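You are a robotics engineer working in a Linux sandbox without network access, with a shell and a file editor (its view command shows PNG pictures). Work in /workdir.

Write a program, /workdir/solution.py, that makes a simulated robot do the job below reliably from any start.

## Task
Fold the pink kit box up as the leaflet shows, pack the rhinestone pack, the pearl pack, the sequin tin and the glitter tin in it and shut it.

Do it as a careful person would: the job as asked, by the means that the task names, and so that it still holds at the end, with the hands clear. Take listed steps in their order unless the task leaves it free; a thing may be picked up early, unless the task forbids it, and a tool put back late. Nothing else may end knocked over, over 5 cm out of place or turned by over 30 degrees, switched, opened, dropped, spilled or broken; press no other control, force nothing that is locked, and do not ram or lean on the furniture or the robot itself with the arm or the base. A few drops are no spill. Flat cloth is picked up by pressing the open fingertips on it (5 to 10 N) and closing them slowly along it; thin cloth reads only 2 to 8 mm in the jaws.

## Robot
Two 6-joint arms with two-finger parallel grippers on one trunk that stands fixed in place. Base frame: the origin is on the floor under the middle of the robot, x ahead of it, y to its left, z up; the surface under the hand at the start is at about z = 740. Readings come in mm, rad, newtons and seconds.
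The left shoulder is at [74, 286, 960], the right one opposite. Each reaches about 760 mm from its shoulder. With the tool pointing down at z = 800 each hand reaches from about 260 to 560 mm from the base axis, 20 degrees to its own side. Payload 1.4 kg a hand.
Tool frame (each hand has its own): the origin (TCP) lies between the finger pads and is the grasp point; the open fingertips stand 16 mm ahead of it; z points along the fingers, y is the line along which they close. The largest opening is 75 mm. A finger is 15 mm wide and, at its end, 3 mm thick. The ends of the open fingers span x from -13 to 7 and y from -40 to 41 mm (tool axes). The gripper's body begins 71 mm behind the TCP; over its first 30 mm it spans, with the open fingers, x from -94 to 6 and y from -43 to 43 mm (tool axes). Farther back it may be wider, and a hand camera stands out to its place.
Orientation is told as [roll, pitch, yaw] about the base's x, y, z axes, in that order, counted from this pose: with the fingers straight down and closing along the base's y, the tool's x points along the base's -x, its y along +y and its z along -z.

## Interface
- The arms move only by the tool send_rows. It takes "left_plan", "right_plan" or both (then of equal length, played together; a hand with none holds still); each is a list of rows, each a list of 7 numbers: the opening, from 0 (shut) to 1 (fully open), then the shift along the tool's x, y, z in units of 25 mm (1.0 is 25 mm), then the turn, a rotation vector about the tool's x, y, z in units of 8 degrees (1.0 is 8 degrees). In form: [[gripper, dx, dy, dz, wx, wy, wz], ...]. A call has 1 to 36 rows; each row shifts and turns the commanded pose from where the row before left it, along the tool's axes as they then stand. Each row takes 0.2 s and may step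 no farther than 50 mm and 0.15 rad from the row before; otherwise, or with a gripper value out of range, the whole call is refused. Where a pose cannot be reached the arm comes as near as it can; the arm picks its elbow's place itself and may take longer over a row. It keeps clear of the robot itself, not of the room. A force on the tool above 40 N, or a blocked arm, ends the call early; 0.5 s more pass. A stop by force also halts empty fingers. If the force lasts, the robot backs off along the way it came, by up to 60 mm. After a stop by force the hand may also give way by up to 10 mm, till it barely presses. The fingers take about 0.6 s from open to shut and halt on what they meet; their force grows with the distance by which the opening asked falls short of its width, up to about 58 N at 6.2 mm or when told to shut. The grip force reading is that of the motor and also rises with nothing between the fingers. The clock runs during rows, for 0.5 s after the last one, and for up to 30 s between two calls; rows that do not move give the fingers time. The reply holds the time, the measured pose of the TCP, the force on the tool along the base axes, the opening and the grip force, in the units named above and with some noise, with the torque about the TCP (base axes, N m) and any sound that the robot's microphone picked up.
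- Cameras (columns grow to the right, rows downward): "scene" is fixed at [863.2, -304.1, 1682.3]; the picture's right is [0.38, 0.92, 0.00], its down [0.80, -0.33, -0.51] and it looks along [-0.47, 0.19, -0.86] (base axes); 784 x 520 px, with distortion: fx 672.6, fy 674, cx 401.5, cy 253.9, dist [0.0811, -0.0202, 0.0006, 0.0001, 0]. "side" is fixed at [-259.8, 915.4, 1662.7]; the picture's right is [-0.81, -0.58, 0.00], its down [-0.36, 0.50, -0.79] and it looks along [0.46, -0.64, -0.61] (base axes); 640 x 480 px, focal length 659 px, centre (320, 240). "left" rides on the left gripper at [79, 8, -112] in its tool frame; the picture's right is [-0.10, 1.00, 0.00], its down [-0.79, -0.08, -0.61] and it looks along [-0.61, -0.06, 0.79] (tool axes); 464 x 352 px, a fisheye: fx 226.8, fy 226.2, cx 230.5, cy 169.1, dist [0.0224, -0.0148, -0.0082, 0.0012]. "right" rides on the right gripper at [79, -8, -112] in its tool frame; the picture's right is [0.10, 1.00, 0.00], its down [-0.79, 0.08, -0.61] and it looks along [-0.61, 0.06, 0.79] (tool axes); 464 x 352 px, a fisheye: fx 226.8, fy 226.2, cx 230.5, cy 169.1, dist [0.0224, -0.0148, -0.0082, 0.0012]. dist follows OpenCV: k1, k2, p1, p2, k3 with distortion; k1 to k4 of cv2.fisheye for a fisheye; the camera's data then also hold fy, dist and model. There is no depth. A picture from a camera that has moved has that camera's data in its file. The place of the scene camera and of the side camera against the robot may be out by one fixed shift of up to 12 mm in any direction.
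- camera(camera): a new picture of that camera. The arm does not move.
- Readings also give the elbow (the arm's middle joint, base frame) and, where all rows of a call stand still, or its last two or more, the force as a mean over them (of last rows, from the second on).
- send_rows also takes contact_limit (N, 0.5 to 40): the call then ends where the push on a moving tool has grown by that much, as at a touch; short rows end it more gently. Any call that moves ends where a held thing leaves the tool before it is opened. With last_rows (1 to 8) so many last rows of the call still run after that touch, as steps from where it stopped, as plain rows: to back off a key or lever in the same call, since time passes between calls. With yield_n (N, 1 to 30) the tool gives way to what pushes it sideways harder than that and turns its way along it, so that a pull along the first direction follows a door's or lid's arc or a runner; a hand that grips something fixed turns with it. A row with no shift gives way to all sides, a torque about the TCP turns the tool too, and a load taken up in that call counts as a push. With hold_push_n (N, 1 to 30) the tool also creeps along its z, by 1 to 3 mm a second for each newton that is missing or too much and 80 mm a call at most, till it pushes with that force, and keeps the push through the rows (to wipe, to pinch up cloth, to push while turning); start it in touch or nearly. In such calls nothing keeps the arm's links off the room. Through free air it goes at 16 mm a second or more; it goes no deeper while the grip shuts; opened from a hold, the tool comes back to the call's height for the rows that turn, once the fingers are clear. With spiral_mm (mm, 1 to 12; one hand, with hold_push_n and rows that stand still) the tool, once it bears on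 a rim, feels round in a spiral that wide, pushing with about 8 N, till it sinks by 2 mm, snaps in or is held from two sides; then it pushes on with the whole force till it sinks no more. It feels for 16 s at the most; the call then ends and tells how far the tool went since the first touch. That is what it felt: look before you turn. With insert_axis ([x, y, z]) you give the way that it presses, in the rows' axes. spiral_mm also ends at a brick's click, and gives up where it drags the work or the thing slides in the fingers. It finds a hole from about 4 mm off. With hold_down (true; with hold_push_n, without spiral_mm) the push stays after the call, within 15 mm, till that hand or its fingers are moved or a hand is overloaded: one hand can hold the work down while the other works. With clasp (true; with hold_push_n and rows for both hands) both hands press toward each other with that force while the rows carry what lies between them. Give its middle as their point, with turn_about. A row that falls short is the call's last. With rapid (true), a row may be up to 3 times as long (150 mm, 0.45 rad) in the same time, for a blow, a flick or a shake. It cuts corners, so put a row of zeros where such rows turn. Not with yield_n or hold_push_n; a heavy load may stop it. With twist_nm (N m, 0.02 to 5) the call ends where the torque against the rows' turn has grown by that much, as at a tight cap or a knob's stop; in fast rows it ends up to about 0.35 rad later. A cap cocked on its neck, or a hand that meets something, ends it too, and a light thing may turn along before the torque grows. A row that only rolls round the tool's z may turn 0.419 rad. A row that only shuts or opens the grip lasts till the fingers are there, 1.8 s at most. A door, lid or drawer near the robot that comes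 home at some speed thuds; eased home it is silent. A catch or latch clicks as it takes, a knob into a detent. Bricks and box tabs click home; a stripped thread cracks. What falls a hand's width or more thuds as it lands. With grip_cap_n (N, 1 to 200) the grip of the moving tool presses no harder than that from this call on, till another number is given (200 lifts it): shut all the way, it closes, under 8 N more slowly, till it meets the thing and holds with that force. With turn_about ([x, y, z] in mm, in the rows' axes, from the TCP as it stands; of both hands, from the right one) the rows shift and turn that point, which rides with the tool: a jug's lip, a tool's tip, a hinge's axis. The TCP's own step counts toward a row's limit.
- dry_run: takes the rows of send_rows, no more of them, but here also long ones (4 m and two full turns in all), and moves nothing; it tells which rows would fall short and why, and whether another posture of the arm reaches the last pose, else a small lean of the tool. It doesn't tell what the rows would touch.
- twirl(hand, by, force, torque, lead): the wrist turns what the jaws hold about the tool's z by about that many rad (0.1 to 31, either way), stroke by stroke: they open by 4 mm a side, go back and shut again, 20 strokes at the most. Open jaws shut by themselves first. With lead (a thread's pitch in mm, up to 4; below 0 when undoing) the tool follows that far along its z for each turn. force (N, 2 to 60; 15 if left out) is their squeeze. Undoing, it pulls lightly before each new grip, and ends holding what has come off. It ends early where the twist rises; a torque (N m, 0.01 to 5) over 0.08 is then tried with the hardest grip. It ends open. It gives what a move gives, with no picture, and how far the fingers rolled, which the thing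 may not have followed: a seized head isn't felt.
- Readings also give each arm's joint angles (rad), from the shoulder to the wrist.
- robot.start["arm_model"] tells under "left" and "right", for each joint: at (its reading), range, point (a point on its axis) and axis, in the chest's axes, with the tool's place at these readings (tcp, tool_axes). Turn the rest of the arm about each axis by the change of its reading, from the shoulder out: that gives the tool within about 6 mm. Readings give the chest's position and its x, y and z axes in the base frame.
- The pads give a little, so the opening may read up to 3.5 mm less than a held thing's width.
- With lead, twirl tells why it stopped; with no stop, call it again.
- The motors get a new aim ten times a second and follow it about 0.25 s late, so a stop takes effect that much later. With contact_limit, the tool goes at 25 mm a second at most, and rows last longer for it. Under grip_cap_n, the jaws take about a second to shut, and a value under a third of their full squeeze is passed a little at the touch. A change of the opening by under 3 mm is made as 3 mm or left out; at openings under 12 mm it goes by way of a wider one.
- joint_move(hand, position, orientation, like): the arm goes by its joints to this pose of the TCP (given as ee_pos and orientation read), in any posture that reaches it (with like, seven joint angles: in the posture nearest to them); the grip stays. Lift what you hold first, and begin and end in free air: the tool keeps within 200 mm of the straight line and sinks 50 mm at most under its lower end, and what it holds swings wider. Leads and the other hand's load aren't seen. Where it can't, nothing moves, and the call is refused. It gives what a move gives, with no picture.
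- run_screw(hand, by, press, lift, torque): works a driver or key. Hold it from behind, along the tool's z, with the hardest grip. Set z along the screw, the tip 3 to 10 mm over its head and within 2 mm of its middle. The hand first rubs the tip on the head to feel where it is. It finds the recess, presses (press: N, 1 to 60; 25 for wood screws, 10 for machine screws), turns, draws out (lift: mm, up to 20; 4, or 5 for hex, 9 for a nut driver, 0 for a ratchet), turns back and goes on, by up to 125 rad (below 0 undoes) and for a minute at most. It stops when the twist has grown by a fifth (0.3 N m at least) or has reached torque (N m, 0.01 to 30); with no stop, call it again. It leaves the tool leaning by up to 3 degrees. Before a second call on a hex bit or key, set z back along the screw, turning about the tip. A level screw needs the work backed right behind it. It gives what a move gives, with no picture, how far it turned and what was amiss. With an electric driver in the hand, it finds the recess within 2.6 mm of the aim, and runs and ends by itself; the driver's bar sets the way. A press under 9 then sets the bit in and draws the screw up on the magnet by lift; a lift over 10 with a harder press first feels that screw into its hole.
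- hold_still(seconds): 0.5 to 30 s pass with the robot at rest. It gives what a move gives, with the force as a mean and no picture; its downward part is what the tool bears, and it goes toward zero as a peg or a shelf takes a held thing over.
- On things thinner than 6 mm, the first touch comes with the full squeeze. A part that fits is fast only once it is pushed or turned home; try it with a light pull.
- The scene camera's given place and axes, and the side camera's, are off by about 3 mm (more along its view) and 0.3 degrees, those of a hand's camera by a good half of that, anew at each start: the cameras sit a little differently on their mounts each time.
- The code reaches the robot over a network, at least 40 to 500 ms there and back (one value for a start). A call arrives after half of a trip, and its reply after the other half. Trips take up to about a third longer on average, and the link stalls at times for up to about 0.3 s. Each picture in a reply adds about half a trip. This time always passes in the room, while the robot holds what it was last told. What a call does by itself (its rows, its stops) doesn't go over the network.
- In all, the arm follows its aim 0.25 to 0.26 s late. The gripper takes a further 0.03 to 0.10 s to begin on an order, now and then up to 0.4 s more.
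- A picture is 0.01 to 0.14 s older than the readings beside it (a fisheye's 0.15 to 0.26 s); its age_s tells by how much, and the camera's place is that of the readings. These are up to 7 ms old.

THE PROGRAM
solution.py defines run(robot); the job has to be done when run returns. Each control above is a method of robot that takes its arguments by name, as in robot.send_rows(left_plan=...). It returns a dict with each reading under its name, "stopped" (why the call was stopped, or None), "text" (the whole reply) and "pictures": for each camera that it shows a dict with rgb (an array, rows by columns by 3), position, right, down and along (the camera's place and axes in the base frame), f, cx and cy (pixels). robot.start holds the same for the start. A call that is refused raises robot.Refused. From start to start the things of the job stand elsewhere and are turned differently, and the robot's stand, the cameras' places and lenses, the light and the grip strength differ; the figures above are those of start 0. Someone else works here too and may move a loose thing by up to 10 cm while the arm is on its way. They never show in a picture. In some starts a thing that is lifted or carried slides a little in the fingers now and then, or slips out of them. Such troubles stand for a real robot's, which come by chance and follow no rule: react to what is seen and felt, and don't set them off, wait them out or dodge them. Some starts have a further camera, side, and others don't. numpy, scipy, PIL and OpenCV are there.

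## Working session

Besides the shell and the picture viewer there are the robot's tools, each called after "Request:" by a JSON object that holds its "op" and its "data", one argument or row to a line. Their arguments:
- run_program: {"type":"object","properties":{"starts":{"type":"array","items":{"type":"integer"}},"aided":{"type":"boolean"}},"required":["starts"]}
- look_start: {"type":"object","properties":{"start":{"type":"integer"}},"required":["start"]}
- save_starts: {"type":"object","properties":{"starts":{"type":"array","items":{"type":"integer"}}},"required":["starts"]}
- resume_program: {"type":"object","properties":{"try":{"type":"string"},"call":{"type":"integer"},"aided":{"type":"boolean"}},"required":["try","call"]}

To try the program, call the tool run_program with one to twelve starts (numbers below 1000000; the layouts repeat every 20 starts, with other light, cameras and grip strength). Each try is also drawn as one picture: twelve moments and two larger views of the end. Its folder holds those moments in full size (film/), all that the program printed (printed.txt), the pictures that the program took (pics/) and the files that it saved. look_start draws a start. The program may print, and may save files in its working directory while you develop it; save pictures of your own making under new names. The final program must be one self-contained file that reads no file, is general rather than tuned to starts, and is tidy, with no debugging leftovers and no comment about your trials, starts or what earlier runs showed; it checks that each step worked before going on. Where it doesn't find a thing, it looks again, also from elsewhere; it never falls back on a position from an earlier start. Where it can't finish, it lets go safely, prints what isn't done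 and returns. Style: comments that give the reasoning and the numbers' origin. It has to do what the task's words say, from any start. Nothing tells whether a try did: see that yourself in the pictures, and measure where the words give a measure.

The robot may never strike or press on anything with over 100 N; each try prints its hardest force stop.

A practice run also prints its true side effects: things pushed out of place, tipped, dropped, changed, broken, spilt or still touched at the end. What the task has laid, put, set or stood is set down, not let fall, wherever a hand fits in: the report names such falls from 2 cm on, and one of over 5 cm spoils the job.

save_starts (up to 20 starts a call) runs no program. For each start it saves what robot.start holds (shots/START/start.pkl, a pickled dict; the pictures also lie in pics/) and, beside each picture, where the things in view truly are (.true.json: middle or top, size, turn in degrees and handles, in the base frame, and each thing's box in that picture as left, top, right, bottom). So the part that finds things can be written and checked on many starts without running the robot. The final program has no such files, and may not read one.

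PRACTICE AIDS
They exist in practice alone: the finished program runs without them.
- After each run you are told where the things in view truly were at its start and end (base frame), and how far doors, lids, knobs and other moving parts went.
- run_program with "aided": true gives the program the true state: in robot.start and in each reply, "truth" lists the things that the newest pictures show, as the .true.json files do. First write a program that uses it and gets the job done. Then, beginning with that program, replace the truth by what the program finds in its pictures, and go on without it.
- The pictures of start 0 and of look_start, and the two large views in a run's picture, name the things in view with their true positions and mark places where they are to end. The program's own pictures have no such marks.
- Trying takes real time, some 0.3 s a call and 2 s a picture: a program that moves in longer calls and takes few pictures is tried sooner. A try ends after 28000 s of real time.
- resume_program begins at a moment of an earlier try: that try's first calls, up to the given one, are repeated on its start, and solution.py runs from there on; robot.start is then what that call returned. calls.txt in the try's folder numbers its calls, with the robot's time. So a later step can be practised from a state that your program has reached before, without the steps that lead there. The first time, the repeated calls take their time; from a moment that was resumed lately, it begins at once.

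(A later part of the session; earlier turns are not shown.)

```bash
cd /workdir && cat camc.py box.py see.py
```

```text
# ---------------------------------------------------------------- cameras

class Cam:
    """One picture with its lens. T is the camera's pose (right, down, along), at first as given."""

    def __init__(self, picture):
        self.rgb = picture["rgb"]
        self.f = np.array([picture["f"], picture.get("fy", picture["f"])])
        self.c = np.array([picture["cx"], picture["cy"]])
        self.fisheye = picture.get("model") == "fisheye"
        self.dist = np.array(picture.get("dist", np.zeros(5)), float)
        axes = np.column_stack([picture["right"], picture["down"], picture["along"]])
        self.T = pose(square(axes), picture["position"])

    def project(self, points, T=None):
        p = app(inv(self.T if T is None else T), np.atleast_2d(points))
        k = self.dist
        if self.fisheye:
            r = np.hypot(p[..., 0], p[..., 1]) + 1e-9
            t = np.arctan2(r, p[..., 2])
            t2 = np.minimum(t * t, 2.0)
            scale = t * (1 + t2 * (k[0] + t2 * (k[1] + t2 * (k[2] + t2 * k[3])))) / r
            return p[..., :2] * scale[..., None] * self.f + self.c
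        depth = np.maximum(p[..., 2], 1.0)
        x, y = p[..., 0] / depth, p[..., 1] / depth
        r2 = np.minimum(x * x + y * y, 1.5)
        scale = 1 + r2 * (k[0] + r2 * (k[1] + r2 * k[4]))
        return np.stack([x * scale + 2 * k[2] * x * y + k[3] * (r2 + 2 * x * x),
                         y * scale + k[2] * (r2 + 2 * y * y) + 2 * k[3] * x * y], -1) * self.f + self.c

    def rays(self, pixels):
        """Unit directions, in the camera's axes, of these pixels."""
        n, k = (np.atleast_2d(pixels) - self.c) / self.f, self.dist
        if self.fisheye:
            r = t = np.linalg.norm(n, axis=1) + 1e-9
            for _ in range(8):
                t2 = np.minimum(t * t, 2.0)
                t = r / (1 + t2 * (k[0] + t2 * (k[1] + t2 * (k[2] + t2 * k[3]))))
            return np.column_stack([n * (np.sin(t) / r)[:, None], np.cos(t)])
        n = cv2.undistortPoints(n[:, None], np.eye(3), k)[:, 0]
        return unit(np.column_stack([n, np.ones(len(n))]))

    def on_plane(self, pixels, z):
        d = self.rays(pixels) @ self.T[:3, :3].T
        return self.T[:3, 3] + d * ((z - self.T[2, 3]) / d[:, 2])[:, None]


# ---------------------------------------------------------------- the box

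# The flat blank, in mm from the middle of its base and of the card's 3 mm: u across, v toward the lid.
# Each panel: the panel it hangs on, a point on the crease, the heading away from the crease, its outline.
def mirrored(half):
    return half + [(-u, v) for u, v in half[::-1]]


PANELS = {
    "base": (None, (0, 0), 0, mirrored([(81.5, -86.5), (81.5, 86.5)])),
    "front wall": ("base", (0, -86.5), -90, mirrored([(80.5, -139.5), (80.5, -86.5)])),
    "wall top": ("front wall", (0, -139.5), -90, mirrored([(79.7, -146.5), (79.7, -139.5)])),
    "inner wall": ("wall top", (0, -146.5), -90, mirrored(
        [(26, -197), (29, -200), (61, -200), (64, -197), (76, -197), (79.5, -146.5)])),
    "back wall": ("base", (0, 86.5), 90, mirrored([(80.5, 86.5), (80.5, 139.5)])),
    "lid": ("back wall", (0, 139.5), 90, mirrored([(76.5, 139.5), (76.5, 303)])),
    "lid flap": ("lid", (0, 303), 90, mirrored([(73, 303), (59.3, 349.3)])),
}
for _name, _s in (("left", -1), ("right", 1)):
    for _part, (_parent, _at, _out, _shape) in {
        " side": ("base", (81.5, 0), 90 - 90 * _s, [(81.5, -83), (134.4, -83), (134.4, 84.5), (81.5, 84.5)]),
        " front ear": (_name + " side", (108, -83), -90, [(84.5, -142.7), (122.3, -142.7), (132.7, -122.7), (132.7, -83), (84.5, -83)]),
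        " back ear": (_name + " side", (108, 84.5), 90, [(84.5, 84.5), (132.7, 84.5), (132.7, 124.7), (122.3, 144.3), (84.5, 144.3)]),
        " lid wing": ("lid", (75.5, 225), 90 - 90 * _s, [(75.5, 146), (87.7, 150), (96.3, 156.7), (110, 175), (121, 196.7),
                                                         (121, 281.3), (75.5, 298.6)]),
    }.items():
        PANELS[_name + _part] = (_parent, (_s * _at[0], _at[1]), _out, [(_s * u, v) for u, v in _shape][::_s])
CREASES = {name: pose(rot(Z, out), (*at, 0)) for name, (_, at, out, _) in PANELS.items()}


class Box:
    """The box as it is believed to be: the pose of its base and the angle of each crease."""

    def __init__(self, T, angles=None):
        self.T = T
        self.angles = dict.fromkeys(PANELS, 0.0) | (angles or {})

    def folded(self, angles):
        return Box(self.T, self.angles | angles)

    def frames(self):
        """For each panel, the pose that takes its place on the flat blank to its place in the room."""
        frames = {None: self.T}
        for name, (parent, *_) in PANELS.items():
            fold = pose(spin(1, -math.radians(self.angles[name])), np.zeros(3))
            frames[name] = frames[parent] @ CREASES[name] @ fold @ inv(CREASES[name])
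        del frames[None]
        return frames

    def crease(self, name):
        """A frame on the crease: x toward the panel where it lies unfolded, z the way that it folds."""
        return self.frames()[PANELS[name][0]] @ CREASES[name]

    def room(self, middles, radii, but=()):
        """How far these balls stay from the card."""
        least = np.full(middles.shape[:-2], np.inf)
        for name, T in self.frames().items():
            if name not in but:
                p, outline = app(inv(T), middles), np.array(PANELS[name][3])
                beside = np.maximum(np.maximum(outline.min(0) - p[..., :2], p[..., :2] - outline.max(0)), 0)
                least = np.minimum(least, (np.sqrt((beside ** 2).sum(-1) + p[..., 2] ** 2) - radii - 1.5).min(-1))
        return least


# ---------------------------------------------------------------- seeing the box

NAMES = list(PANELS)
PLAN_CORNER = np.array([-150, -220])
PLAN = np.full((590, 300), -1, np.int16)  # which panel lies at each square millimetre of the blank
for _i, _name in enumerate(NAMES):
    cv2.fillPoly(PLAN, [np.int32((np.array(PANELS[_name][3]) - PLAN_CORNER) * 16)], _i, shift=4)


def panel_at(p):
    i = np.clip(np.rint(p[..., :2] - PLAN_CORNER), 0, [299, 589]).astype(int)
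    return PLAN[i[..., 1], i[..., 0]]


def edge_points(step=6):
    """Points along the panels' outlines: panel, place, outward normal, and the crease they lie on (-1: a cut)."""
    found = []
    for i, (name, (parent, _, _, outline)) in enumerate(PANELS.items()):
        for a, b in zip(np.array(outline), np.roll(outline, -1, 0)):
            length = np.linalg.norm(b - a)
            normal = unit([b[1] - a[1], a[0] - b[0], 0])
            for t in np.linspace(3, length - 3, max(1, round(length / step))) if length > 9 else []:
                p = np.r_[a + (b - a) * t / length, 0]
                j = int(panel_at(p + 1.6 * normal))
                crease = -1 if j < 0 or j == i else i if NAMES[j] == parent else j if PANELS[NAMES[j]][0] == name else -1
                found.append((i, p, normal, crease))
    return [np.array(x) for x in zip(*found)]


EDGE_PANEL, EDGE_AT, EDGE_NORMAL, EDGE_CREASE = edge_points()


def is_card(rgb):
    """Pink in the shade, up to white where the picture is overexposed."""
    r, g, b = np.moveaxis(rgb, -1, 0)
    return (r > 1.12 * g + 6) & (b > 0.72 * g) & (r > 50) | (r > 200) & (r > g - 12)


class View(Cam):
    """A picture made ready for finding edges. The balls are the parts of the robot that may hide things."""

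    def __init__(self, picture, balls):
        super().__init__(picture)
        self.balls = balls
        self.spread = (1.0, 0.004) if self.fisheye else (6.0, 0.008)  # doubt about its place (mm) and axes (rad)
        self.smooth = cv2.GaussianBlur(self.rgb.astype("f4"), (0, 0), 0.7)

    def colours(self, pixels):
        p = np.ascontiguousarray(pixels, "f4")
        return cv2.remap(self.smooth, p.reshape(len(p), -1, 2), None, cv2.INTER_LINEAR).reshape(p.shape[:-1] + (3,))

    def sees(self, points, frames=(), own=None):
        """Which points are in the picture and hidden neither by the robot nor by other panels."""
        eye, p = self.T[:3, 3], self.project(points)
        reach = np.linalg.norm(points - eye, axis=1)
        rays = (points - eye) / reach[:, None]
        seen = (p > 6).all(1) & (p < np.array(self.rgb.shape[1::-1]) - 7).all(1) & (rays @ self.T[:3, 2] > 0.5)
        middles, radii = self.balls[0] - eye, self.balls[1]
        along = rays @ middles.T
        hit = ((middles ** 2).sum(1) - along ** 2 < (radii + 0.008 * along) ** 2) & (along > radii + 15) & (along < reach[:, None])
        seen &= ~hit.any(1)
        for i, T in enumerate(frames):
            start, way = app(inv(T), eye), rays @ T[:3, :3]
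            for face in (-1.5, 1.5):
                t = (face - start[2]) / np.where(np.abs(way[:, 2]) < 1e-6, 1e-6, way[:, 2])
                seen &= ~((t > 0) & (t < reach - 5) & (own != i) & (panel_at(start + way * t[:, None]) == i))
        return seen

    def edges(self, box, only=None):
        """The box's edges as this picture should show them: the rim of each panel's near face."""
        frames = np.array(list(box.frames().values()))
        fold = np.array([box.angles[n] for n in NAMES])[EDGE_CREASE] * (EDGE_CREASE >= 0)
        k = np.flatnonzero(((EDGE_CREASE < 0) | (fold > 25)) & (True if only is None else np.isin(EDGE_PANEL, only)))
        T, normal = frames[EDGE_PANEL[k]], EDGE_NORMAL[k]
        eye = unit(app(inv(T), self.T[:3, 3]) - EDGE_AT[k])
        up = np.sign(eye[:, 2])
        # Inside a fold the two faces meet short of the crease.
        at = EDGE_AT[k] + np.outer(1.5 * up, Z) - normal * (1.5 * np.tan(np.radians(np.minimum(fold[k], 120)) / 2) * (up > 0))[:, None]
        cut = (EDGE_CREASE[k] < 0) & ((eye * normal).sum(1) > 0)  # the card's thickness shows
        offsets = np.stack([0 * normal, np.cross(Z, normal), normal, np.outer(-3 * up * cut, Z)], 1)
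        points = app(T, at[:, None] + offsets)
        keep = self.sees(points[:, 0], frames, EDGE_PANEL[k]) & (np.abs(eye[:, 2]) > 0.1)
        p = self.project(points[keep].reshape(-1, 3)).reshape(-1, 4, 2)
        across = unit((p[:, 1] - p[:, 0])[:, ::-1] * [1, -1] + 1e-9)
        across *= np.sign(((p[:, 2] - p[:, 0]) * across).sum(1))[:, None]
        return dict(panel=EDGE_PANEL[k][keep], at=at[keep], pixel=p[:, 0], across=across,
                    band=((p[:, 3] - p[:, 0]) * across).sum(1), crease=EDGE_CREASE[k][keep] >= 0)

    def contrast(self, edges, steps):
        """How well each edge fits when shifted across itself by these steps (pixels): 0 to 1."""
        along = edges["across"][:, None, ::-1] * [1, -1]

        def colour(offset):
            p = edges["pixel"][:, None] + (steps + offset)[..., None] * edges["across"][:, None]
            return (self.colours(p - 1.5 * along) + self.colours(p) + self.colours(p + 1.5 * along)) / 3

        def change(offset):
            return np.linalg.norm(np.log((colour(offset - 0.9) + 15) / (colour(offset + 0.9) + 15)), axis=-1)

        zero = np.zeros((len(along), 1))
        strength = np.maximum((change(zero) + change(edges["band"][:, None])) / 2 - 0.02, 0)
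        return strength / (strength + 0.2) * is_card(colour(zero - 2.0))

    def support(self, box, only=None):
        """The summed contrast along the box's edges, less what any line through the picture would get."""
        edges = self.edges(box, only)
        return (self.contrast(edges, np.array([-0.8, 0, 0.8])).max(1) - 0.15).sum() if len(edges["at"]) else 0.0


def fit_box(box, views, free, doubt=8.0, ranges=(10, 6, 3, 2)):
    """Fits the box's place and the free creases (name: doubt in degrees) to the edges in the views.

    Returns the box, the share of its edges that were found, and the doubt left about each free crease."""
    places = [view.T for view in views]
    spread = np.r_[doubt, doubt, doubt / 150, list(free.values()), np.repeat([view.spread for view in views], 3)]
    n = 3 + len(free)

    def unpack(x):
        x = x * spread
        angles = {name: box.angles[name] + d for name, d in zip(free, x[3:n])}
        return (Box(box.T @ pose(spin(2, x[2]), [x[0], x[1], 0]), box.angles | angles),
                [T @ twist(d) for T, d in zip(places, x[n:].reshape(-1, 6))])

    def misfit(x):
        moved, eyes = unpack(x)
        frames = np.array(list(moved.frames().values()))
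        return np.concatenate([((view.project(app(frames[e["panel"]], e["at"][:, None])[:, 0], eye) - e["pixel"]) * e["across"]).sum(1)
                               for view, eye, e in zip(views, eyes, found)])

    x = np.zeros(len(spread))
    for reach in ranges:
        moved, eyes = unpack(x)
        found, weights = [], []
        for view, eye in zip(views, eyes):
            view.T = eye
            e, steps = view.edges(moved), np.arange(-reach - 0.5, reach + 0.6, 0.5) * (1 if view.fisheye else 0.7)
            if len(e["at"]):
                c = view.contrast(e, steps)
                i, k = np.argmax((c * (1 - 0.4 * (steps / steps[-1]) ** 2))[:, 1:-1], 1) + 1, np.arange(len(c))
                before, best, after = c[k, i - 1], c[k, i], c[k, i + 1]
                fine = np.clip(0.5 * (before - after) / np.minimum(before - 2 * best + after, -1e-4), -1, 1)
                e["pixel"] = e["pixel"] + (steps[i] + fine * (steps[1] - steps[0]))[:, None] * e["across"]
                weights.append(np.clip((best - 0.1) / 0.3, 0, 1) * np.where(e["crease"], 0.3, 1))
            found.append(e)
        if sum(w.sum() for w in weights) < 15:
            return box, 0.0, dict(free)
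        weights, r = np.concatenate(weights), misfit(x)
        J = np.column_stack([(misfit(x + d) - r) / 0.01 for d in 0.01 * np.eye(len(x))])
        dx = np.zeros(len(x))
        for scale in np.geomspace(reach, max(0.7, reach / 4), 6):
            # Neighbouring points err alike, so each counts as if it were good to only 2.5 px.
            w = weights / (1 + ((r + J @ dx) / scale) ** 2) ** 2 / 2.5 ** 2
            H = J.T @ (w[:, None] * J) + np.eye(len(x))
            dx = -np.linalg.solve(H, J.T @ (w * r) + x)
        x = x + dx
    moved, eyes = unpack(x)
    for view, eye in zip(views, eyes):
        view.T = eye
    cuts = ~np.concatenate([e["crease"] for e in found])
    share = ((np.abs(misfit(x)) < 1.3) & (weights > 0.3))[cuts].mean()
    return moved, share, dict(zip(free, (np.sqrt(np.diag(np.linalg.inv(H))) * spread)[3:n]))


def carried(name):
    """The numbers of this panel and of all that hang on it."""
    return [NAMES.index(name)] + [i for child in NAMES if PANELS[child][0] == name for i in carried(child)]


def best_angle(box, views, name, angles):
    """The angle of one crease, of those offered, that the views support best."""
    scores = [sum(view.support(box.folded({name: t}), carried(name)) for view in views) for t in angles]
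    return angles[int(np.argmax(scores))]
```

```bash
cd /workdir && cat flat.py dev.py dev2.py
```

```text
HALF=[(0,-197),(25,-197),None,(29,-200),(61,-200),None,(64,-197),(76,-197),(79.7,-143),None,(84.5,-142.7),(122.3,-142.7),(132.7,-122.7),(132.7,-84),None,(134.4,-82),(134.4,84),None,(132.7,86),(132.7,124.7),(122.3,144.3),(86,144.3),None,(87.7,150),(96.3,156.7),(110,175),(121,196.7),(121,281.3),(79,297.3),None,(72.3,305.3),(59.3,349.3),(0,349.3)]
def outline(step=5):
    P=[];N=[]
    for s in(1,-1):
        for a,b in zip(HALF[:-1],HALF[1:]):
            if a is None or b is None: continue
            a=np.array(a,float);b=np.array(b,float);l=np.linalg.norm(b-a)
            if l<8: continue
            t=(b-a)/l
            for d in np.arange(3,l-2,step):
                p=a+t*d;P.append([s*p[0],p[1],1.5]);N.append([s*t[1],-t[0],0])
    return np.array(P),np.array(N)
def flat_fit(c,B,T=None,ranges=(22,12,6,3,2)):
    P0,N=outline();P0=app(B,P0);N=N@B[:3,:3].T;T=c.T.copy() if T is None else T
    im=cv2.GaussianBlur(c.rgb.astype('f4'),(0,0),0.7)
    for rng in ranges:
        P=P0-np.outer(((T[:3,3]-P0)*N).sum(1)>0,[0,0,2.0])
        p=c.project(P,T);t=c.project(P+np.cross([0,0,1],N),T)-p;n=np.column_stack([t[:,1],-t[:,0]]);n/=np.linalg.norm(n,axis=1)[:,None]+1e-9
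        n*=np.sign(((c.project(P+N,T)-p)*n).sum(1))[:,None]
        s=np.arange(-rng-3,rng+3.1,.5);Xs=p[:,None]+s[None,:,None]*n[:,None]
        pr=np.stack([map_coordinates(im[...,k],[Xs[...,1],Xs[...,0]],order=1) for k in range(3)],-1)
        g=pr[:,4:-8,0]-pr[:,8:-4,0];ins=pr[:,:-12];out=pr[:,12:]
        ok=(out[...,1]>out[...,0]+12)&(ins[...,0]>ins[...,1]-3)&(ins[...,0]>130)
        i=np.clip(np.argmax(g*ok,1),1,g.shape[1]-2);a=np.arange(len(i));good=(g*ok)[a,i]>25
        y0,y1,y2=g[a,i-1],g[a,i],g[a,i+1];d=s[6:-6][i]+np.clip(0.5*(y0-y2)/np.minimum(y0-2*y1+y2,-1e-3),-1,1)*.5
        q=(p+n*d[:,None])[good];nn=n[good];PP=P[good]
        if good.sum()<30: return None
        f=lambda x:np.r_[((c.project(PP,T@pose(expm(x[3:]/200),x[:3]))-q)*nn).sum(1),x*.03]
        r=least_squares(f,np.zeros(6),loss='cauchy',f_scale=max(.5,rng/6));T=T@pose(expm(r.x[3:]/200),r.x[:3])
    return dict(T=T,n=good.sum(),res=np.median(np.abs(r.fun)),P=PP,px=q,nn=nn,cam=c)

def weight(f,m):
    T=f['T']@inv(m);g=lambda x:((f['cam'].project(f['P'],T@twist(x)@m)-f['px'])*f['nn']).sum(1)
    e=g(np.zeros(6));ok=np.abs(e)<1;Jm=np.column_stack([(g(d)-e)/d.max() for d in np.eye(6)*[.1,.1,.1,.001,.001,.001]])[ok]
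    return T,np.linalg.cholesky(Jm.T@Jm/len(Jm)+1e-9*np.eye(6)).T/.2
import pickle
np.set_printoptions(precision=1,suppress=True,linewidth=200)
def lean(x_heading,toward=0,by=0):
    """Tool axes: x points to x_heading, then the fingers are leaned so that they point toward that heading."""
    x_heading,toward,by=np.broadcast_arrays(*(np.radians(np.asarray(v,float)) for v in(x_heading,toward,by)))
    return spin(2,toward)@spin(1,-by)@spin(2,x_heading-toward+math.pi)@DOWN
def grid(*axes): return [g.ravel() for g in np.meshgrid(*axes,indexing='ij')]
def tip_at(R,p,t=TIP): return pose(R,np.asarray(p,float)-R@np.asarray(t,float))
NA=len(ARM_BALLS)
def apart(p,r,p2,r2):
    d=np.sqrt(np.maximum((p**2).sum(-1)[...,:,None]+(p2**2).sum(-1)[...,None,:]-2*p@np.swapaxes(p2,-1,-2),0))
    return (d-r[:,None]-r2).min((-1,-2))
class Rig:
    def __init__(s,robot):
        s.robot=robot;st=robot.start;s.L=Arm(st,'left');s.R=Arm(st,'right');s.arms={'left':s.L,'right':s.R};s.log=[];s.r=robot.start;s.calls=0
    def other(s,a): return s.R if a is s.L else s.L
    def room(s,a,q,width):
        p,r=a.balls(q,width)
        bar=np.hypot(np.maximum(p[...,0]-162,0),np.maximum(p[...,2]-860,0))-r
        sh=np.hypot(p[...,0]-70,p[...,1]-a.side*295)-r-55
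        b=app(inv(s.B0),p);leaf=(175-b[...,0])*.9+(b[...,2]+10)*.42-r
        floor=np.where(r>9,p[...,2]-r-752,99)
        return np.minimum(np.minimum(bar[...,7:].min(-1),sh[...,8:].min(-1)),np.minimum(leaf.min(-1),floor.min(-1)))
    def mutual(s,a,q,w,qo,wo):
        o=s.other(a);return np.minimum(apart(*a.balls(q,w),*o.balls(qo,wo)),apart(*[x[...,:NA+4,:] if x.ndim>1 else x[:NA+4] for x in a.balls(q,w,True)+o.balls(qo,wo,True)]))
    def choose(s,a,G,cost,width,others=None,wo=75,tag=''):
        """G: candidates x waypoints."""
        q,spare=a.ik(G);spare=spare.min(1);ok=np.flatnonzero(spare>.08)
        if not len(ok): raise Failed('no reach '+tag)
        c=s.room(a,q[ok],width).min(1);cost=np.broadcast_to(cost,spare.shape)
        if others is not None:
            for qo in others: c=np.minimum(c,s.mutual(a,q[ok],width,qo,wo).min(1))
        score=cost[ok]+np.maximum(0,.3-spare[ok])*60+np.maximum(0,25-c)*.6+np.maximum(0,8-c)*10;i=np.argmin(score)
        print('   choose',tag,a.hand,len(ok),'clear',round(c[i]),'spare',round(spare[ok[i]],2),'cost',round(cost[ok[i]]))
        if c[i]<0: raise Failed('no room '+tag)
        return ok[i],q[ok[i]]
    def play(s,**k):
        while True:
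            arms=[a for a in s.arms.values() if a.queue]
            if not arms: return s.r
            n=min(36,max(len(a.queue) for a in arms))
            r=s.robot.send_rows(**{a.hand+'_plan':a.rows(n) for a in arms},**k);s.r=r;s.calls+=1
            for a in s.arms.values(): a.read(r)
            bad=[x for x in r if 'out of reach' in x]
            snd=[l for l in r['text'].split('\n') if not l.startswith(('left','right','chest','clock','stops so far'))]
            snd=[l for l in snd if not l.startswith('stopped')]
            if snd: print('TEXT',snd)
            if any(w in r['text'] for w in('click','sound','heard','thud','micro')): print('HEARD',[l for l in r['text'].split('\n') if any(w in l for w in('click','sound','heard','thud','micro'))])
            s.log.append(('move',{a.hand:(a.motors.copy(),a.q_sent.copy(),a.q_command.copy(),a.way.copy(),a.force,a.width,r[a.hand+'_torque']) for a in arms},r['clock']))
            if r['stopped'] or bad:
                print('STOP',str(r['stopped'])[:75],[(x[:5],r[x][:90]) for x in bad])
                for a in s.arms.values(): a.rebase();a.lost=True
                if bad: raise Failed('short')
    def go(s,a,G=None,step=30,push=None,grip=None,rows=1,**k): a.to(G,step,push,grip,rows);return s.play(**k)
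    def travel(s,a,G,g=None,floor=815):
        """Up, over and down to G."""
        o=s.other(a);A=a.goal;best=None
        def low(T): p,r=a.balls(a.ik(T)[0],75);return (p[:,2]-r).min()
        for extra,aside in((0,0),(30,0),(0,60),(0,130),(60,60),(60,130),(0,200)):
            try:
                up=[shift(Z*max(0,floor+extra-low(T)))@T for T in(A,G)]
                q1,q2=a.ik(up[0])[0],a.ik(up[1])[0];mid=(q1+q2)/2;mid[0]+=a.sign[0]*a.side*aside/400
                for _ in range(12):
                    p,r=a.balls(mid,75)
                    if (p[:,2]-r).min()>floor+extra: break
                    mid[1]-=.04
                over=a.swing(q1,mid)+a.swing(mid,q2)
                path=(a.line(A,up[0],25) if up[0][2,3]>A[2,3] else[]),over,(a.line(up[1],G,20) if up[1][2,3]>G[2,3] else[])
            except Failed: continue
            Q=np.array(over);w=max(a.width,g or 0);c=min(s.room(a,Q,w).min(),s.mutual(a,Q,w,o.q,o.width).min())
            if best is None or c>best[0]+3: best=c,path
            if c>15: break
        if best is None or best[0]<0: raise Failed(f'no way {best and best[0]}')
        a.trim=np.zeros(6)
        for part,grip in zip(best[1],(None,g,None)):
            if part: a.add(part,np.zeros(3),grip)
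        return s.play()
    def park(s,a,g=None): return s.travel(a,pose(lean(180+a.side*10,a.side*10,10),[330,a.side*(380 if a.side<0 else 450),900]),g)
    def pic(s,c,tag=''):
        r=s.robot.camera(camera=c);s.calls+=1;s.truth={t['name'].replace('pink kit box','').strip():t for t in r.get('truth',[])}
        s.log.append(('pic',c,tag,r['pictures'][c],{h:(a.q.copy(),a.pose,a.width,a.motors.copy(),a.way.copy()) for h,a in s.arms.items()},s.truth));return Cam(r['pictures'][c])
    def wait(s,t):
        s.r=s.robot.hold_still(seconds=t);s.calls+=1
        for a in s.arms.values(): a.read(s.r)
        if 'click' in s.r['text'] or 'sound' in s.r['text']: print('HEARD',s.r['text'][:200])
    def peek(s,c,tag=''):
        s.pic(c,tag);T=s.truth;b=T.get('')
        if b: s.B=pose(rot(Z,b['yaw']),b['centre'][:2]+[750.5])
        s.box=Box(s.B,(s.box.angles if hasattr(s,'box') else {})|{k:t['now'] for k,t in T.items() if 'now' in t})
    def view(s,c,tag=''):
        s.pic(c,tag);v=View(s.log[-1][3],[np.concatenate(x) for x in zip(*[a.balls(a.q,a.width) for a in s.arms.values()])])
        if c in s.arms: a=s.arms[c];v.T=a.pose@inv(a.nominal(a.motors))@v.T
        return v
    def look(s,c,name=None,guess=None):
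        v=s.view(c,'look');box,_,_=fit_box(s.box if guess is None else s.box.folded({name:guess}),[v],{name:15} if name else{},10,(14,8,4))
        if name: box=box.folded({name:best_angle(box,[v],name,np.arange(0,125,1.5))})
        s.box,share,sd=fit_box(box,[v],{name:4} if name else{},4,(5,3,2));b=s.truth.get('')
        print(f'[{share:.2f}',(s.box.T[:2,3]-b['centre'][:2]) if b else'',f"{s.box.angles[name]-s.truth[name]['now']:+.1f}" if name in s.truth else'',end='] ')
        if name in s.truth: s.box=s.box.folded({name:s.truth[name]['now']})
    def tell(s,tag,c='scene'):
        s.peek(c,tag);T=s.truth;b=T.get('')
        print(tag,'(%d %d %d)'%(*b['centre'][:2],b['yaw'])+(' tilt %d'%b['tilt'] if b['tilt'] else '') if b else None,' '.join(''.join(w[0] for w in k.split())+'=%.1f'%t['now'] for k,t in T.items() if 'now' in t and abs(t['now'])>=1))
    def where(s,a,t=TIP):
        print('   ',a.hand[0],'tip',app(inv(s.B)@a.pose,t),'goal',app(inv(s.B)@a.goal,t),'F',a.force,'w',a.width)
    def mark(s,name):
        d={k:v for k,v in s.__dict__.items() if k not in('robot','log','r','L','R','arms','truth','box')};d['boxstate']=(s.box.T,s.box.angles)
        pickle.dump(dict(rig=d,arms={h:a.__dict__ for h,a in s.arms.items()}),open(f'ck_{name}.pkl','wb'));print('MARK',name,s.calls)
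    def save(s): pickle.dump(s.log,open('log.pkl','wb'))
def restore(c,robot=None):
    D=Rig.__new__(Rig);D.__dict__.update(c['rig']);D.robot=robot;D.log=[];D.arms={}
    for h,d in c['arms'].items(): a=Arm.__new__(Arm);a.__dict__=dict(queue=[],push=np.zeros(3),trim=np.zeros(6),touch=TIP,q_sent=d['q_goal'])|d;D.arms[h]=a;a.grip=a.grip*75 if 'queue' not in d else a.grip
    if hasattr(D,'boxstate'): D.box=Box(*D.boxstate)
    D.L,D.R=D.arms['left'],D.arms['right'];return D
def resume(robot):
    import base64
    D=restore(pickle.loads(base64.b64decode(CK)),robot)
    return D
def truth_box(T):
    t=[x for x in T if x['name']=='pink kit box'][0];return pose(rot(Z,t['yaw']),t['centre'][:2]+[750.5])
def shot(D,a,c,ranges=(22,12,6,3,2)):
    m=inv(a.nominal(a.motors))@c.T;f=flat_fit(c,D.B,a.pose@m,ranges)
    if f and f['res']<.4 and f['n']>60 and gap(f['T'],a.pose@m)[0]<45: a.shots.append((a.motors.copy(),a.way.copy(),*weight(f,m)));return a.calibrate()
def cal_all(D):
    rng=np.random.default_rng(0);B=D.B
    for a in(D.L,D.R): print(shot(D,a,Cam(D.robot.start['pictures'][a.hand]),(35,22,12,6,3,2)));a.rebase()
    for a,o in((D.R,D.L),(D.L,D.R)):
        D.park(o);n=0
        while len(a.shots)<11 and n<3000:
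            n+=1;h=150 if len(a.shots)<3 else rng.uniform(50,110);p=app(B,[rng.uniform(-130,130),rng.uniform(-150,200 if a.side>0 else 100),h]);az=heading(p-a.foot)
            G=pose(lean(az+180+rng.uniform(-80,80),az+rng.uniform(-70,70),rng.uniform(0,45)),p);q,sp=a.ik(G)
            if sp<.2 or min(D.room(a,q,75),D.mutual(a,q,75,o.q,75))<40: continue
            try: D.travel(a,G,floor=790)
            except Failed: continue
            D.go(a);e=shot(D,a,D.pic(a.hand,'cal'))
        print(a.hand,'cal',e)
def rate(D,a,G,cost,width,boxes,but=(),push=0):
    """Scores candidates x waypoints."""
    q,spare=a.ik(G);spare=spare.min(1);ok=np.flatnonzero(spare>.08)
    q=q[ok];room=D.room(a,q,width).min(1) if len(ok) else np.zeros(0);p,r=a.balls(q+a.give(q,-push*Z),width,True)
    if len(ok): room=np.minimum(room,(np.hypot(np.maximum(p[...,0]-162,0),np.maximum(p[...,2]-860,0))-r)[...,7:].min((1,2))-5)
    p,r=a.balls(q,width)
    card=np.min([b.room(p,r,but).min(1) for b in boxes],0) if len(ok) else room
    sc=cost[ok]+np.maximum(0,.3-spare[ok])*60+np.maximum(0,20-room)*.5+np.maximum(0,6-room)*10+np.maximum(0,8-card)*2+np.maximum(0,1-card)*20
    o=np.argsort(sc);o=o[(room[o]>0)&(card[o]>-1)]
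    return ok[o],q[o],sc[o]
def holders(D,a,pts,pcost,boxes,panel='base'):
    T=boxes[0].frames()[panel];az=heading(app(T,[*pts[0],0])-a.foot)
    xh,tw,by,k=grid(np.arange(-90,91,30),np.arange(-90,91,30),[0,12,24,36,48],np.arange(len(pts)));m=(by>0)|(tw==0);xh,tw,by,k=xh[m],tw[m],by[m],k[m]
    R=lean(az+180+xh,az+tw,by);P=app(T,np.c_[np.array(pts),np.full(len(pts),1.5)])[k]
    corners=np.array([[x,y,16] for x in(-10,5) for y in(-3,3)]);c=corners@np.swapaxes(R,1,2);wt=np.exp(-(c[...,2]-c[...,2].min(1,keepdims=True))*2);low=(c*wt[...,None]).sum(1)/wt.sum(1)[:,None]
    G=np.stack([pose(R,P-low+Z*z) for z in(60,0)],1);i,q,sc=rate(D,a,G,np.array(pcost)[k]+by*.15+(by/20)**2+abs(xh)*.01,0,boxes)
    return G[i],q,sc,np.c_[np.array(pts)[k],xh,tw,by][i]
def pair(D,opts):
    """opts: per arm (pusher G,q,score,info,width, holder G,q,score,info)."""
    best=None
    for a,(G,q,sc,info,w),(HG,hq,hsc,hinfo) in opts:
        o=D.other(a);hq=hq[:400,-1]
        for i in range(min(len(sc),14)):
            if not len(hq) or best and sc[i]+hsc[0]>best[0]: break
            c=np.min([D.mutual(o,hq,0,qq,w) for qq in q[i]],0);tot=sc[i]+hsc[:400]+np.maximum(0,30-c)*.4+np.maximum(0,10-c)*10;j=np.argmin(tot)
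            if c[j]>0 and(best is None or tot[j]<best[0]): best=tot[j],a,G[i],HG[j],info[i],hinfo[j],c[j]
    if best is None: raise Failed('no pair')
    print('   choose',best[1].hand,'pushes',best[4],'hold',best[5],'clear',round(best[6]),'score',round(best[0],1));return best[1:4]+(best[4],)
def pad_pose(F,y,flip,psi,tilt,w,x,z):
    """Pad's tip at (x,y,z) of the crease frame, facing the crease."""
    R=spin(1,-np.radians(tilt))@spin(0,np.radians(psi))@lean(90*flip);sg=np.sign(R[...,0,1]);cx=np.where(np.abs(psi)<1,-2.5,np.where(R[...,2,0]<0,5,-10))
    t=np.stack(np.broadcast_arrays(cx,sg*w/2,16.),-1)
    return F@pose(R,np.stack(np.broadcast_arrays(x,y,z),-1)-(R@t[...,None])[...,0])
def plan_lift(D,name,L,ys,end,pts,pcost,panel='base',w=50):
    F=D.box.crease(name);boxes=[D.box.folded({name:t}) for t in(0,60,end)];opts=[]
    y,flip,psi,tilt=grid(ys,[1,-1],[0,-10,10,-20,20,-30,30],[-6,-12])
    r=L-13;way=[(L+4,40),(L+4,-1.5)]+[(r*math.cos(t),r*math.sin(t)) for t in np.radians([50,end])]
    G=np.stack([pad_pose(F,y,flip,psi,tilt,w,x,z) for x,z in way],1)
    for a in(D.L,D.R):
        i,q,sc=rate(D,a,G,abs(psi)*.25+abs(y-ys[0])*.02-tilt*.1,w,[D.box],but=[name])
        if len(i): opts.append((a,(G[i],q,sc,np.c_[y,flip,psi,tilt][i],w),holders(D,D.other(a),pts,pcost,boxes,panel)))
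    return pair(D,opts)
def pinch_pose(F,y,flip,psi,tilt,w,x,z=1.5):
    """The inner pad's tip at (x,y,z) of the crease frame, the other finger outward."""
    R=spin(1,-np.radians(tilt))@spin(0,np.radians(psi))@lean(90*flip);sg=np.sign(lean(90*flip)[...,0,1]);cx=np.where(np.abs(psi)<1,-2.5,np.where(psi*flip<0,5,-10))
    t=np.stack(np.broadcast_arrays(cx,-sg*w/2,16.),-1)
    return F@pose(R,np.stack(np.broadcast_arrays(x,y,z),-1)-(R@t[...,None])[...,0])
def plan_pinch(D,name,L,ys):
    F=D.box.crease(name);best=None
    y,flip,psi,top=grid(ys,[1,-1],[0,-12,12],[40,32,24])
    G=np.stack([pinch_pose(F,y,flip,psi,t+0*top,w,x,z) for t,w,x,z in((-2,75,L-71,1.5),(top,62,-12,3),(top,75,-12,3),(0,75,-15,60))],1)
    for a in(D.L,D.R):
        q=a.ik(G)[0][:,:3];qc=q+a.give(q,-22*Z);sp=np.minimum(qc-a.limits[:,0],a.limits[:,1]-qc).min((1,2))
        i,q,sc=rate(D,a,G,abs(psi)*.5+abs(y-ys[0])*.02+(40-top)*.5+np.maximum(0,.06-sp)*300,75,[D.box],but=[name,PANELS[name][0]])
        if len(i) and(best is None or sc[0]<best[0]): best=sc[0],a,y[i[0]],flip[i[0]],psi[i[0]],top[i[0]]
    if best is None: raise Failed('no pinch '+name)
    print('   choose',name,best[1].hand,best[2:],round(best[0],1));return best[1:]
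def raise_flap(D,name,L,ys,overs=(110,),N=22):
    a,y,flip,psi,top=plan_pinch(D,name,L,ys);D.park(D.other(a));F=D.box.crease(name)
    P=lambda *x:pinch_pose(F,y,flip,psi,*x);inner=lambda w:app(inv(P(0,w,0,0)),app(F,[0,y,0]))
    def wh(tag):
        T=inv(F)@a.pose;i=app(T,inner(a.width));o=app(T,inner(-a.width))
        print('  ',tag,'in',i[::2],'out',o[::2],'F',a.force@F[:3,:3],'w',a.width,'g',D.r[a.hand+'_grasp_force'],end=' ');D.tell('',a.hand);return i[0]
    D.travel(a,P(0,75,L-71,40),75);fails=0
    while D.box.angles[name]<48 and fails<3:
        th=D.box.angles[name];F=D.box.crease(name);ex=L*math.cos(math.radians(th))+1.5*math.sin(math.radians(th));d=min(26,71-ex);t=-2.3 if th<5 else 2
        a.touch=TIP if th<5 else inner(75)
        a.to(P(t,75,-d,8),12,grip=75).to(P(t,75,-d),3,-3*Z).to(push=-N*Z);D.play();wh('pressed')
        w=d+ex-5;D.go(a,P(t,w+1.5,-d+1.5),3,grip=w,rows=3);x=wh('pinched')
        while t<top:
            if D.r[a.hand+'_grasp_force']<9: w=min(w,a.width-.5)-3;x+=1
            t=min(top,t+8);a.touch=inner(w);D.go(a,P(t,w+1,x,1.5+3*math.sin(math.radians(t))),30,grip=w,rows=2);x=wh(round(t))
            if D.box.angles[name]<t-4: fails+=1;break
        a.to(P(t,75,x),20,grip=75,rows=2).to(P(2,75,min(x,-8),8),15,0*Z);D.play();wh('open')
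    if fails==3: return
    F=D.box.crease(name);a.touch=inner(75)
    a.to(P(2,75,-12,8),12).to(P(2,75,-12),3,-3*Z).to(push=-N*Z);D.play()
    for w in(35,25,14): a.touch=inner(w);D.go(a,P(2,w,-12),4,grip=w);wh(w)
    C=lambda t:F@pose(spin(1,-math.radians(t-90)),np.zeros(3))@inv(F)@P(0,0,0,10)
    a.touch=TIP;a.to(P(0,14,-9,10),4,0*Z).to(C(90),4,grip=1,rows=3);D.play();wh('clamped')
    for t in overs:
        D.go(a,C(t),10,-4*Z,grip=1);wh(t);a.to(C(90),10,0*Z).to(grip=40,rows=2);D.play();wh('rest')
    D.go(a,shift(Z*55)@a.goal,15)
def jaws(L,d,th,phi):
    """Opening at which the outer finger touches the flap."""
    t,p=math.radians(th),math.radians(phi);d0=d*math.cos(p)-(1.5+3*math.sin(p))*math.sin(p)
    if th-phi<90: return d0+L*math.cos(t-p)+1.5*math.sin(t-p)
    return (d*math.sin(t)+(1.5+3*math.sin(p))*math.cos(t)+1.5)/math.sin(t-p)
def overfold(D,name,L,plan,peak,N=22,wait=0):
    a,y,flip,psi,top=plan;F=D.box.crease(name)
    P=lambda *x:pinch_pose(F,y,flip,psi,*x);inner=lambda w:app(inv(P(0,w,0,0)),app(F,[0,y,0]))
    def wh(tag):
        T=inv(F)@a.pose;i=app(T,inner(a.width));o=app(T,inner(-a.width))
        print('  ',tag,'in',i[::2],'out',o[::2],'F',a.force@F[:3,:3],'w',a.width,'g',D.r[a.hand+'_grasp_force'],end=' ');D.tell('',a.hand);return i[0]
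    th=D.box.angles[name];d=min(60,71-L*math.cos(math.radians(th))-1.5*math.sin(math.radians(th)))
    D.go(a,P(2,75,-d,60),20,grip=75);a.touch=inner(75)
    a.to(P(2,75,-d,8),12).to(P(2,75,-d),3,-3*Z).to(push=-N*Z);D.play();wh('pressed')
    def phi(t):
        p=2+(32-2)*min(1,(t-th)/max(105-th,25))
        while t-p>90 and d*math.sin(math.radians(p))/math.sin(math.radians(t-p))>40: p-=.5
        return p
    for part in np.array_split(np.linspace(th,peak,13)[1:],3):
        for t in part:
            p=phi(t);w=jaws(L,d,t,p);a.to(P(p,w,-d,1.5+3*math.sin(math.radians(p))),20,grip=w)
        a.touch=inner(w);D.play();wh((round(t),round(p),round(w)))
    if wait: D.robot.hold_still(seconds=wait);D.calls+=1;wh('waited')
    a.to(P(30,75,-d),10,grip=75).to(P(5,75,-d+15,10),10,0*Z).to(P(0,75,-25,60),15);D.play();wh('REST')
def resync(D,a):
    T=a.command;r=D.robot.joint_move(hand=a.hand,position=T[:3,3].tolist(),orientation=Rotation.from_matrix(T[:3,:3]@DOWN).as_euler('xyz').tolist(),like=np.insert(a.q_command,2,0).tolist());D.calls+=1
    for b in D.arms.values(): b.read(r)
    print('   resync',r['stopped'],app(inv(a.goal)@a.pose,TIP)-TIP)
```

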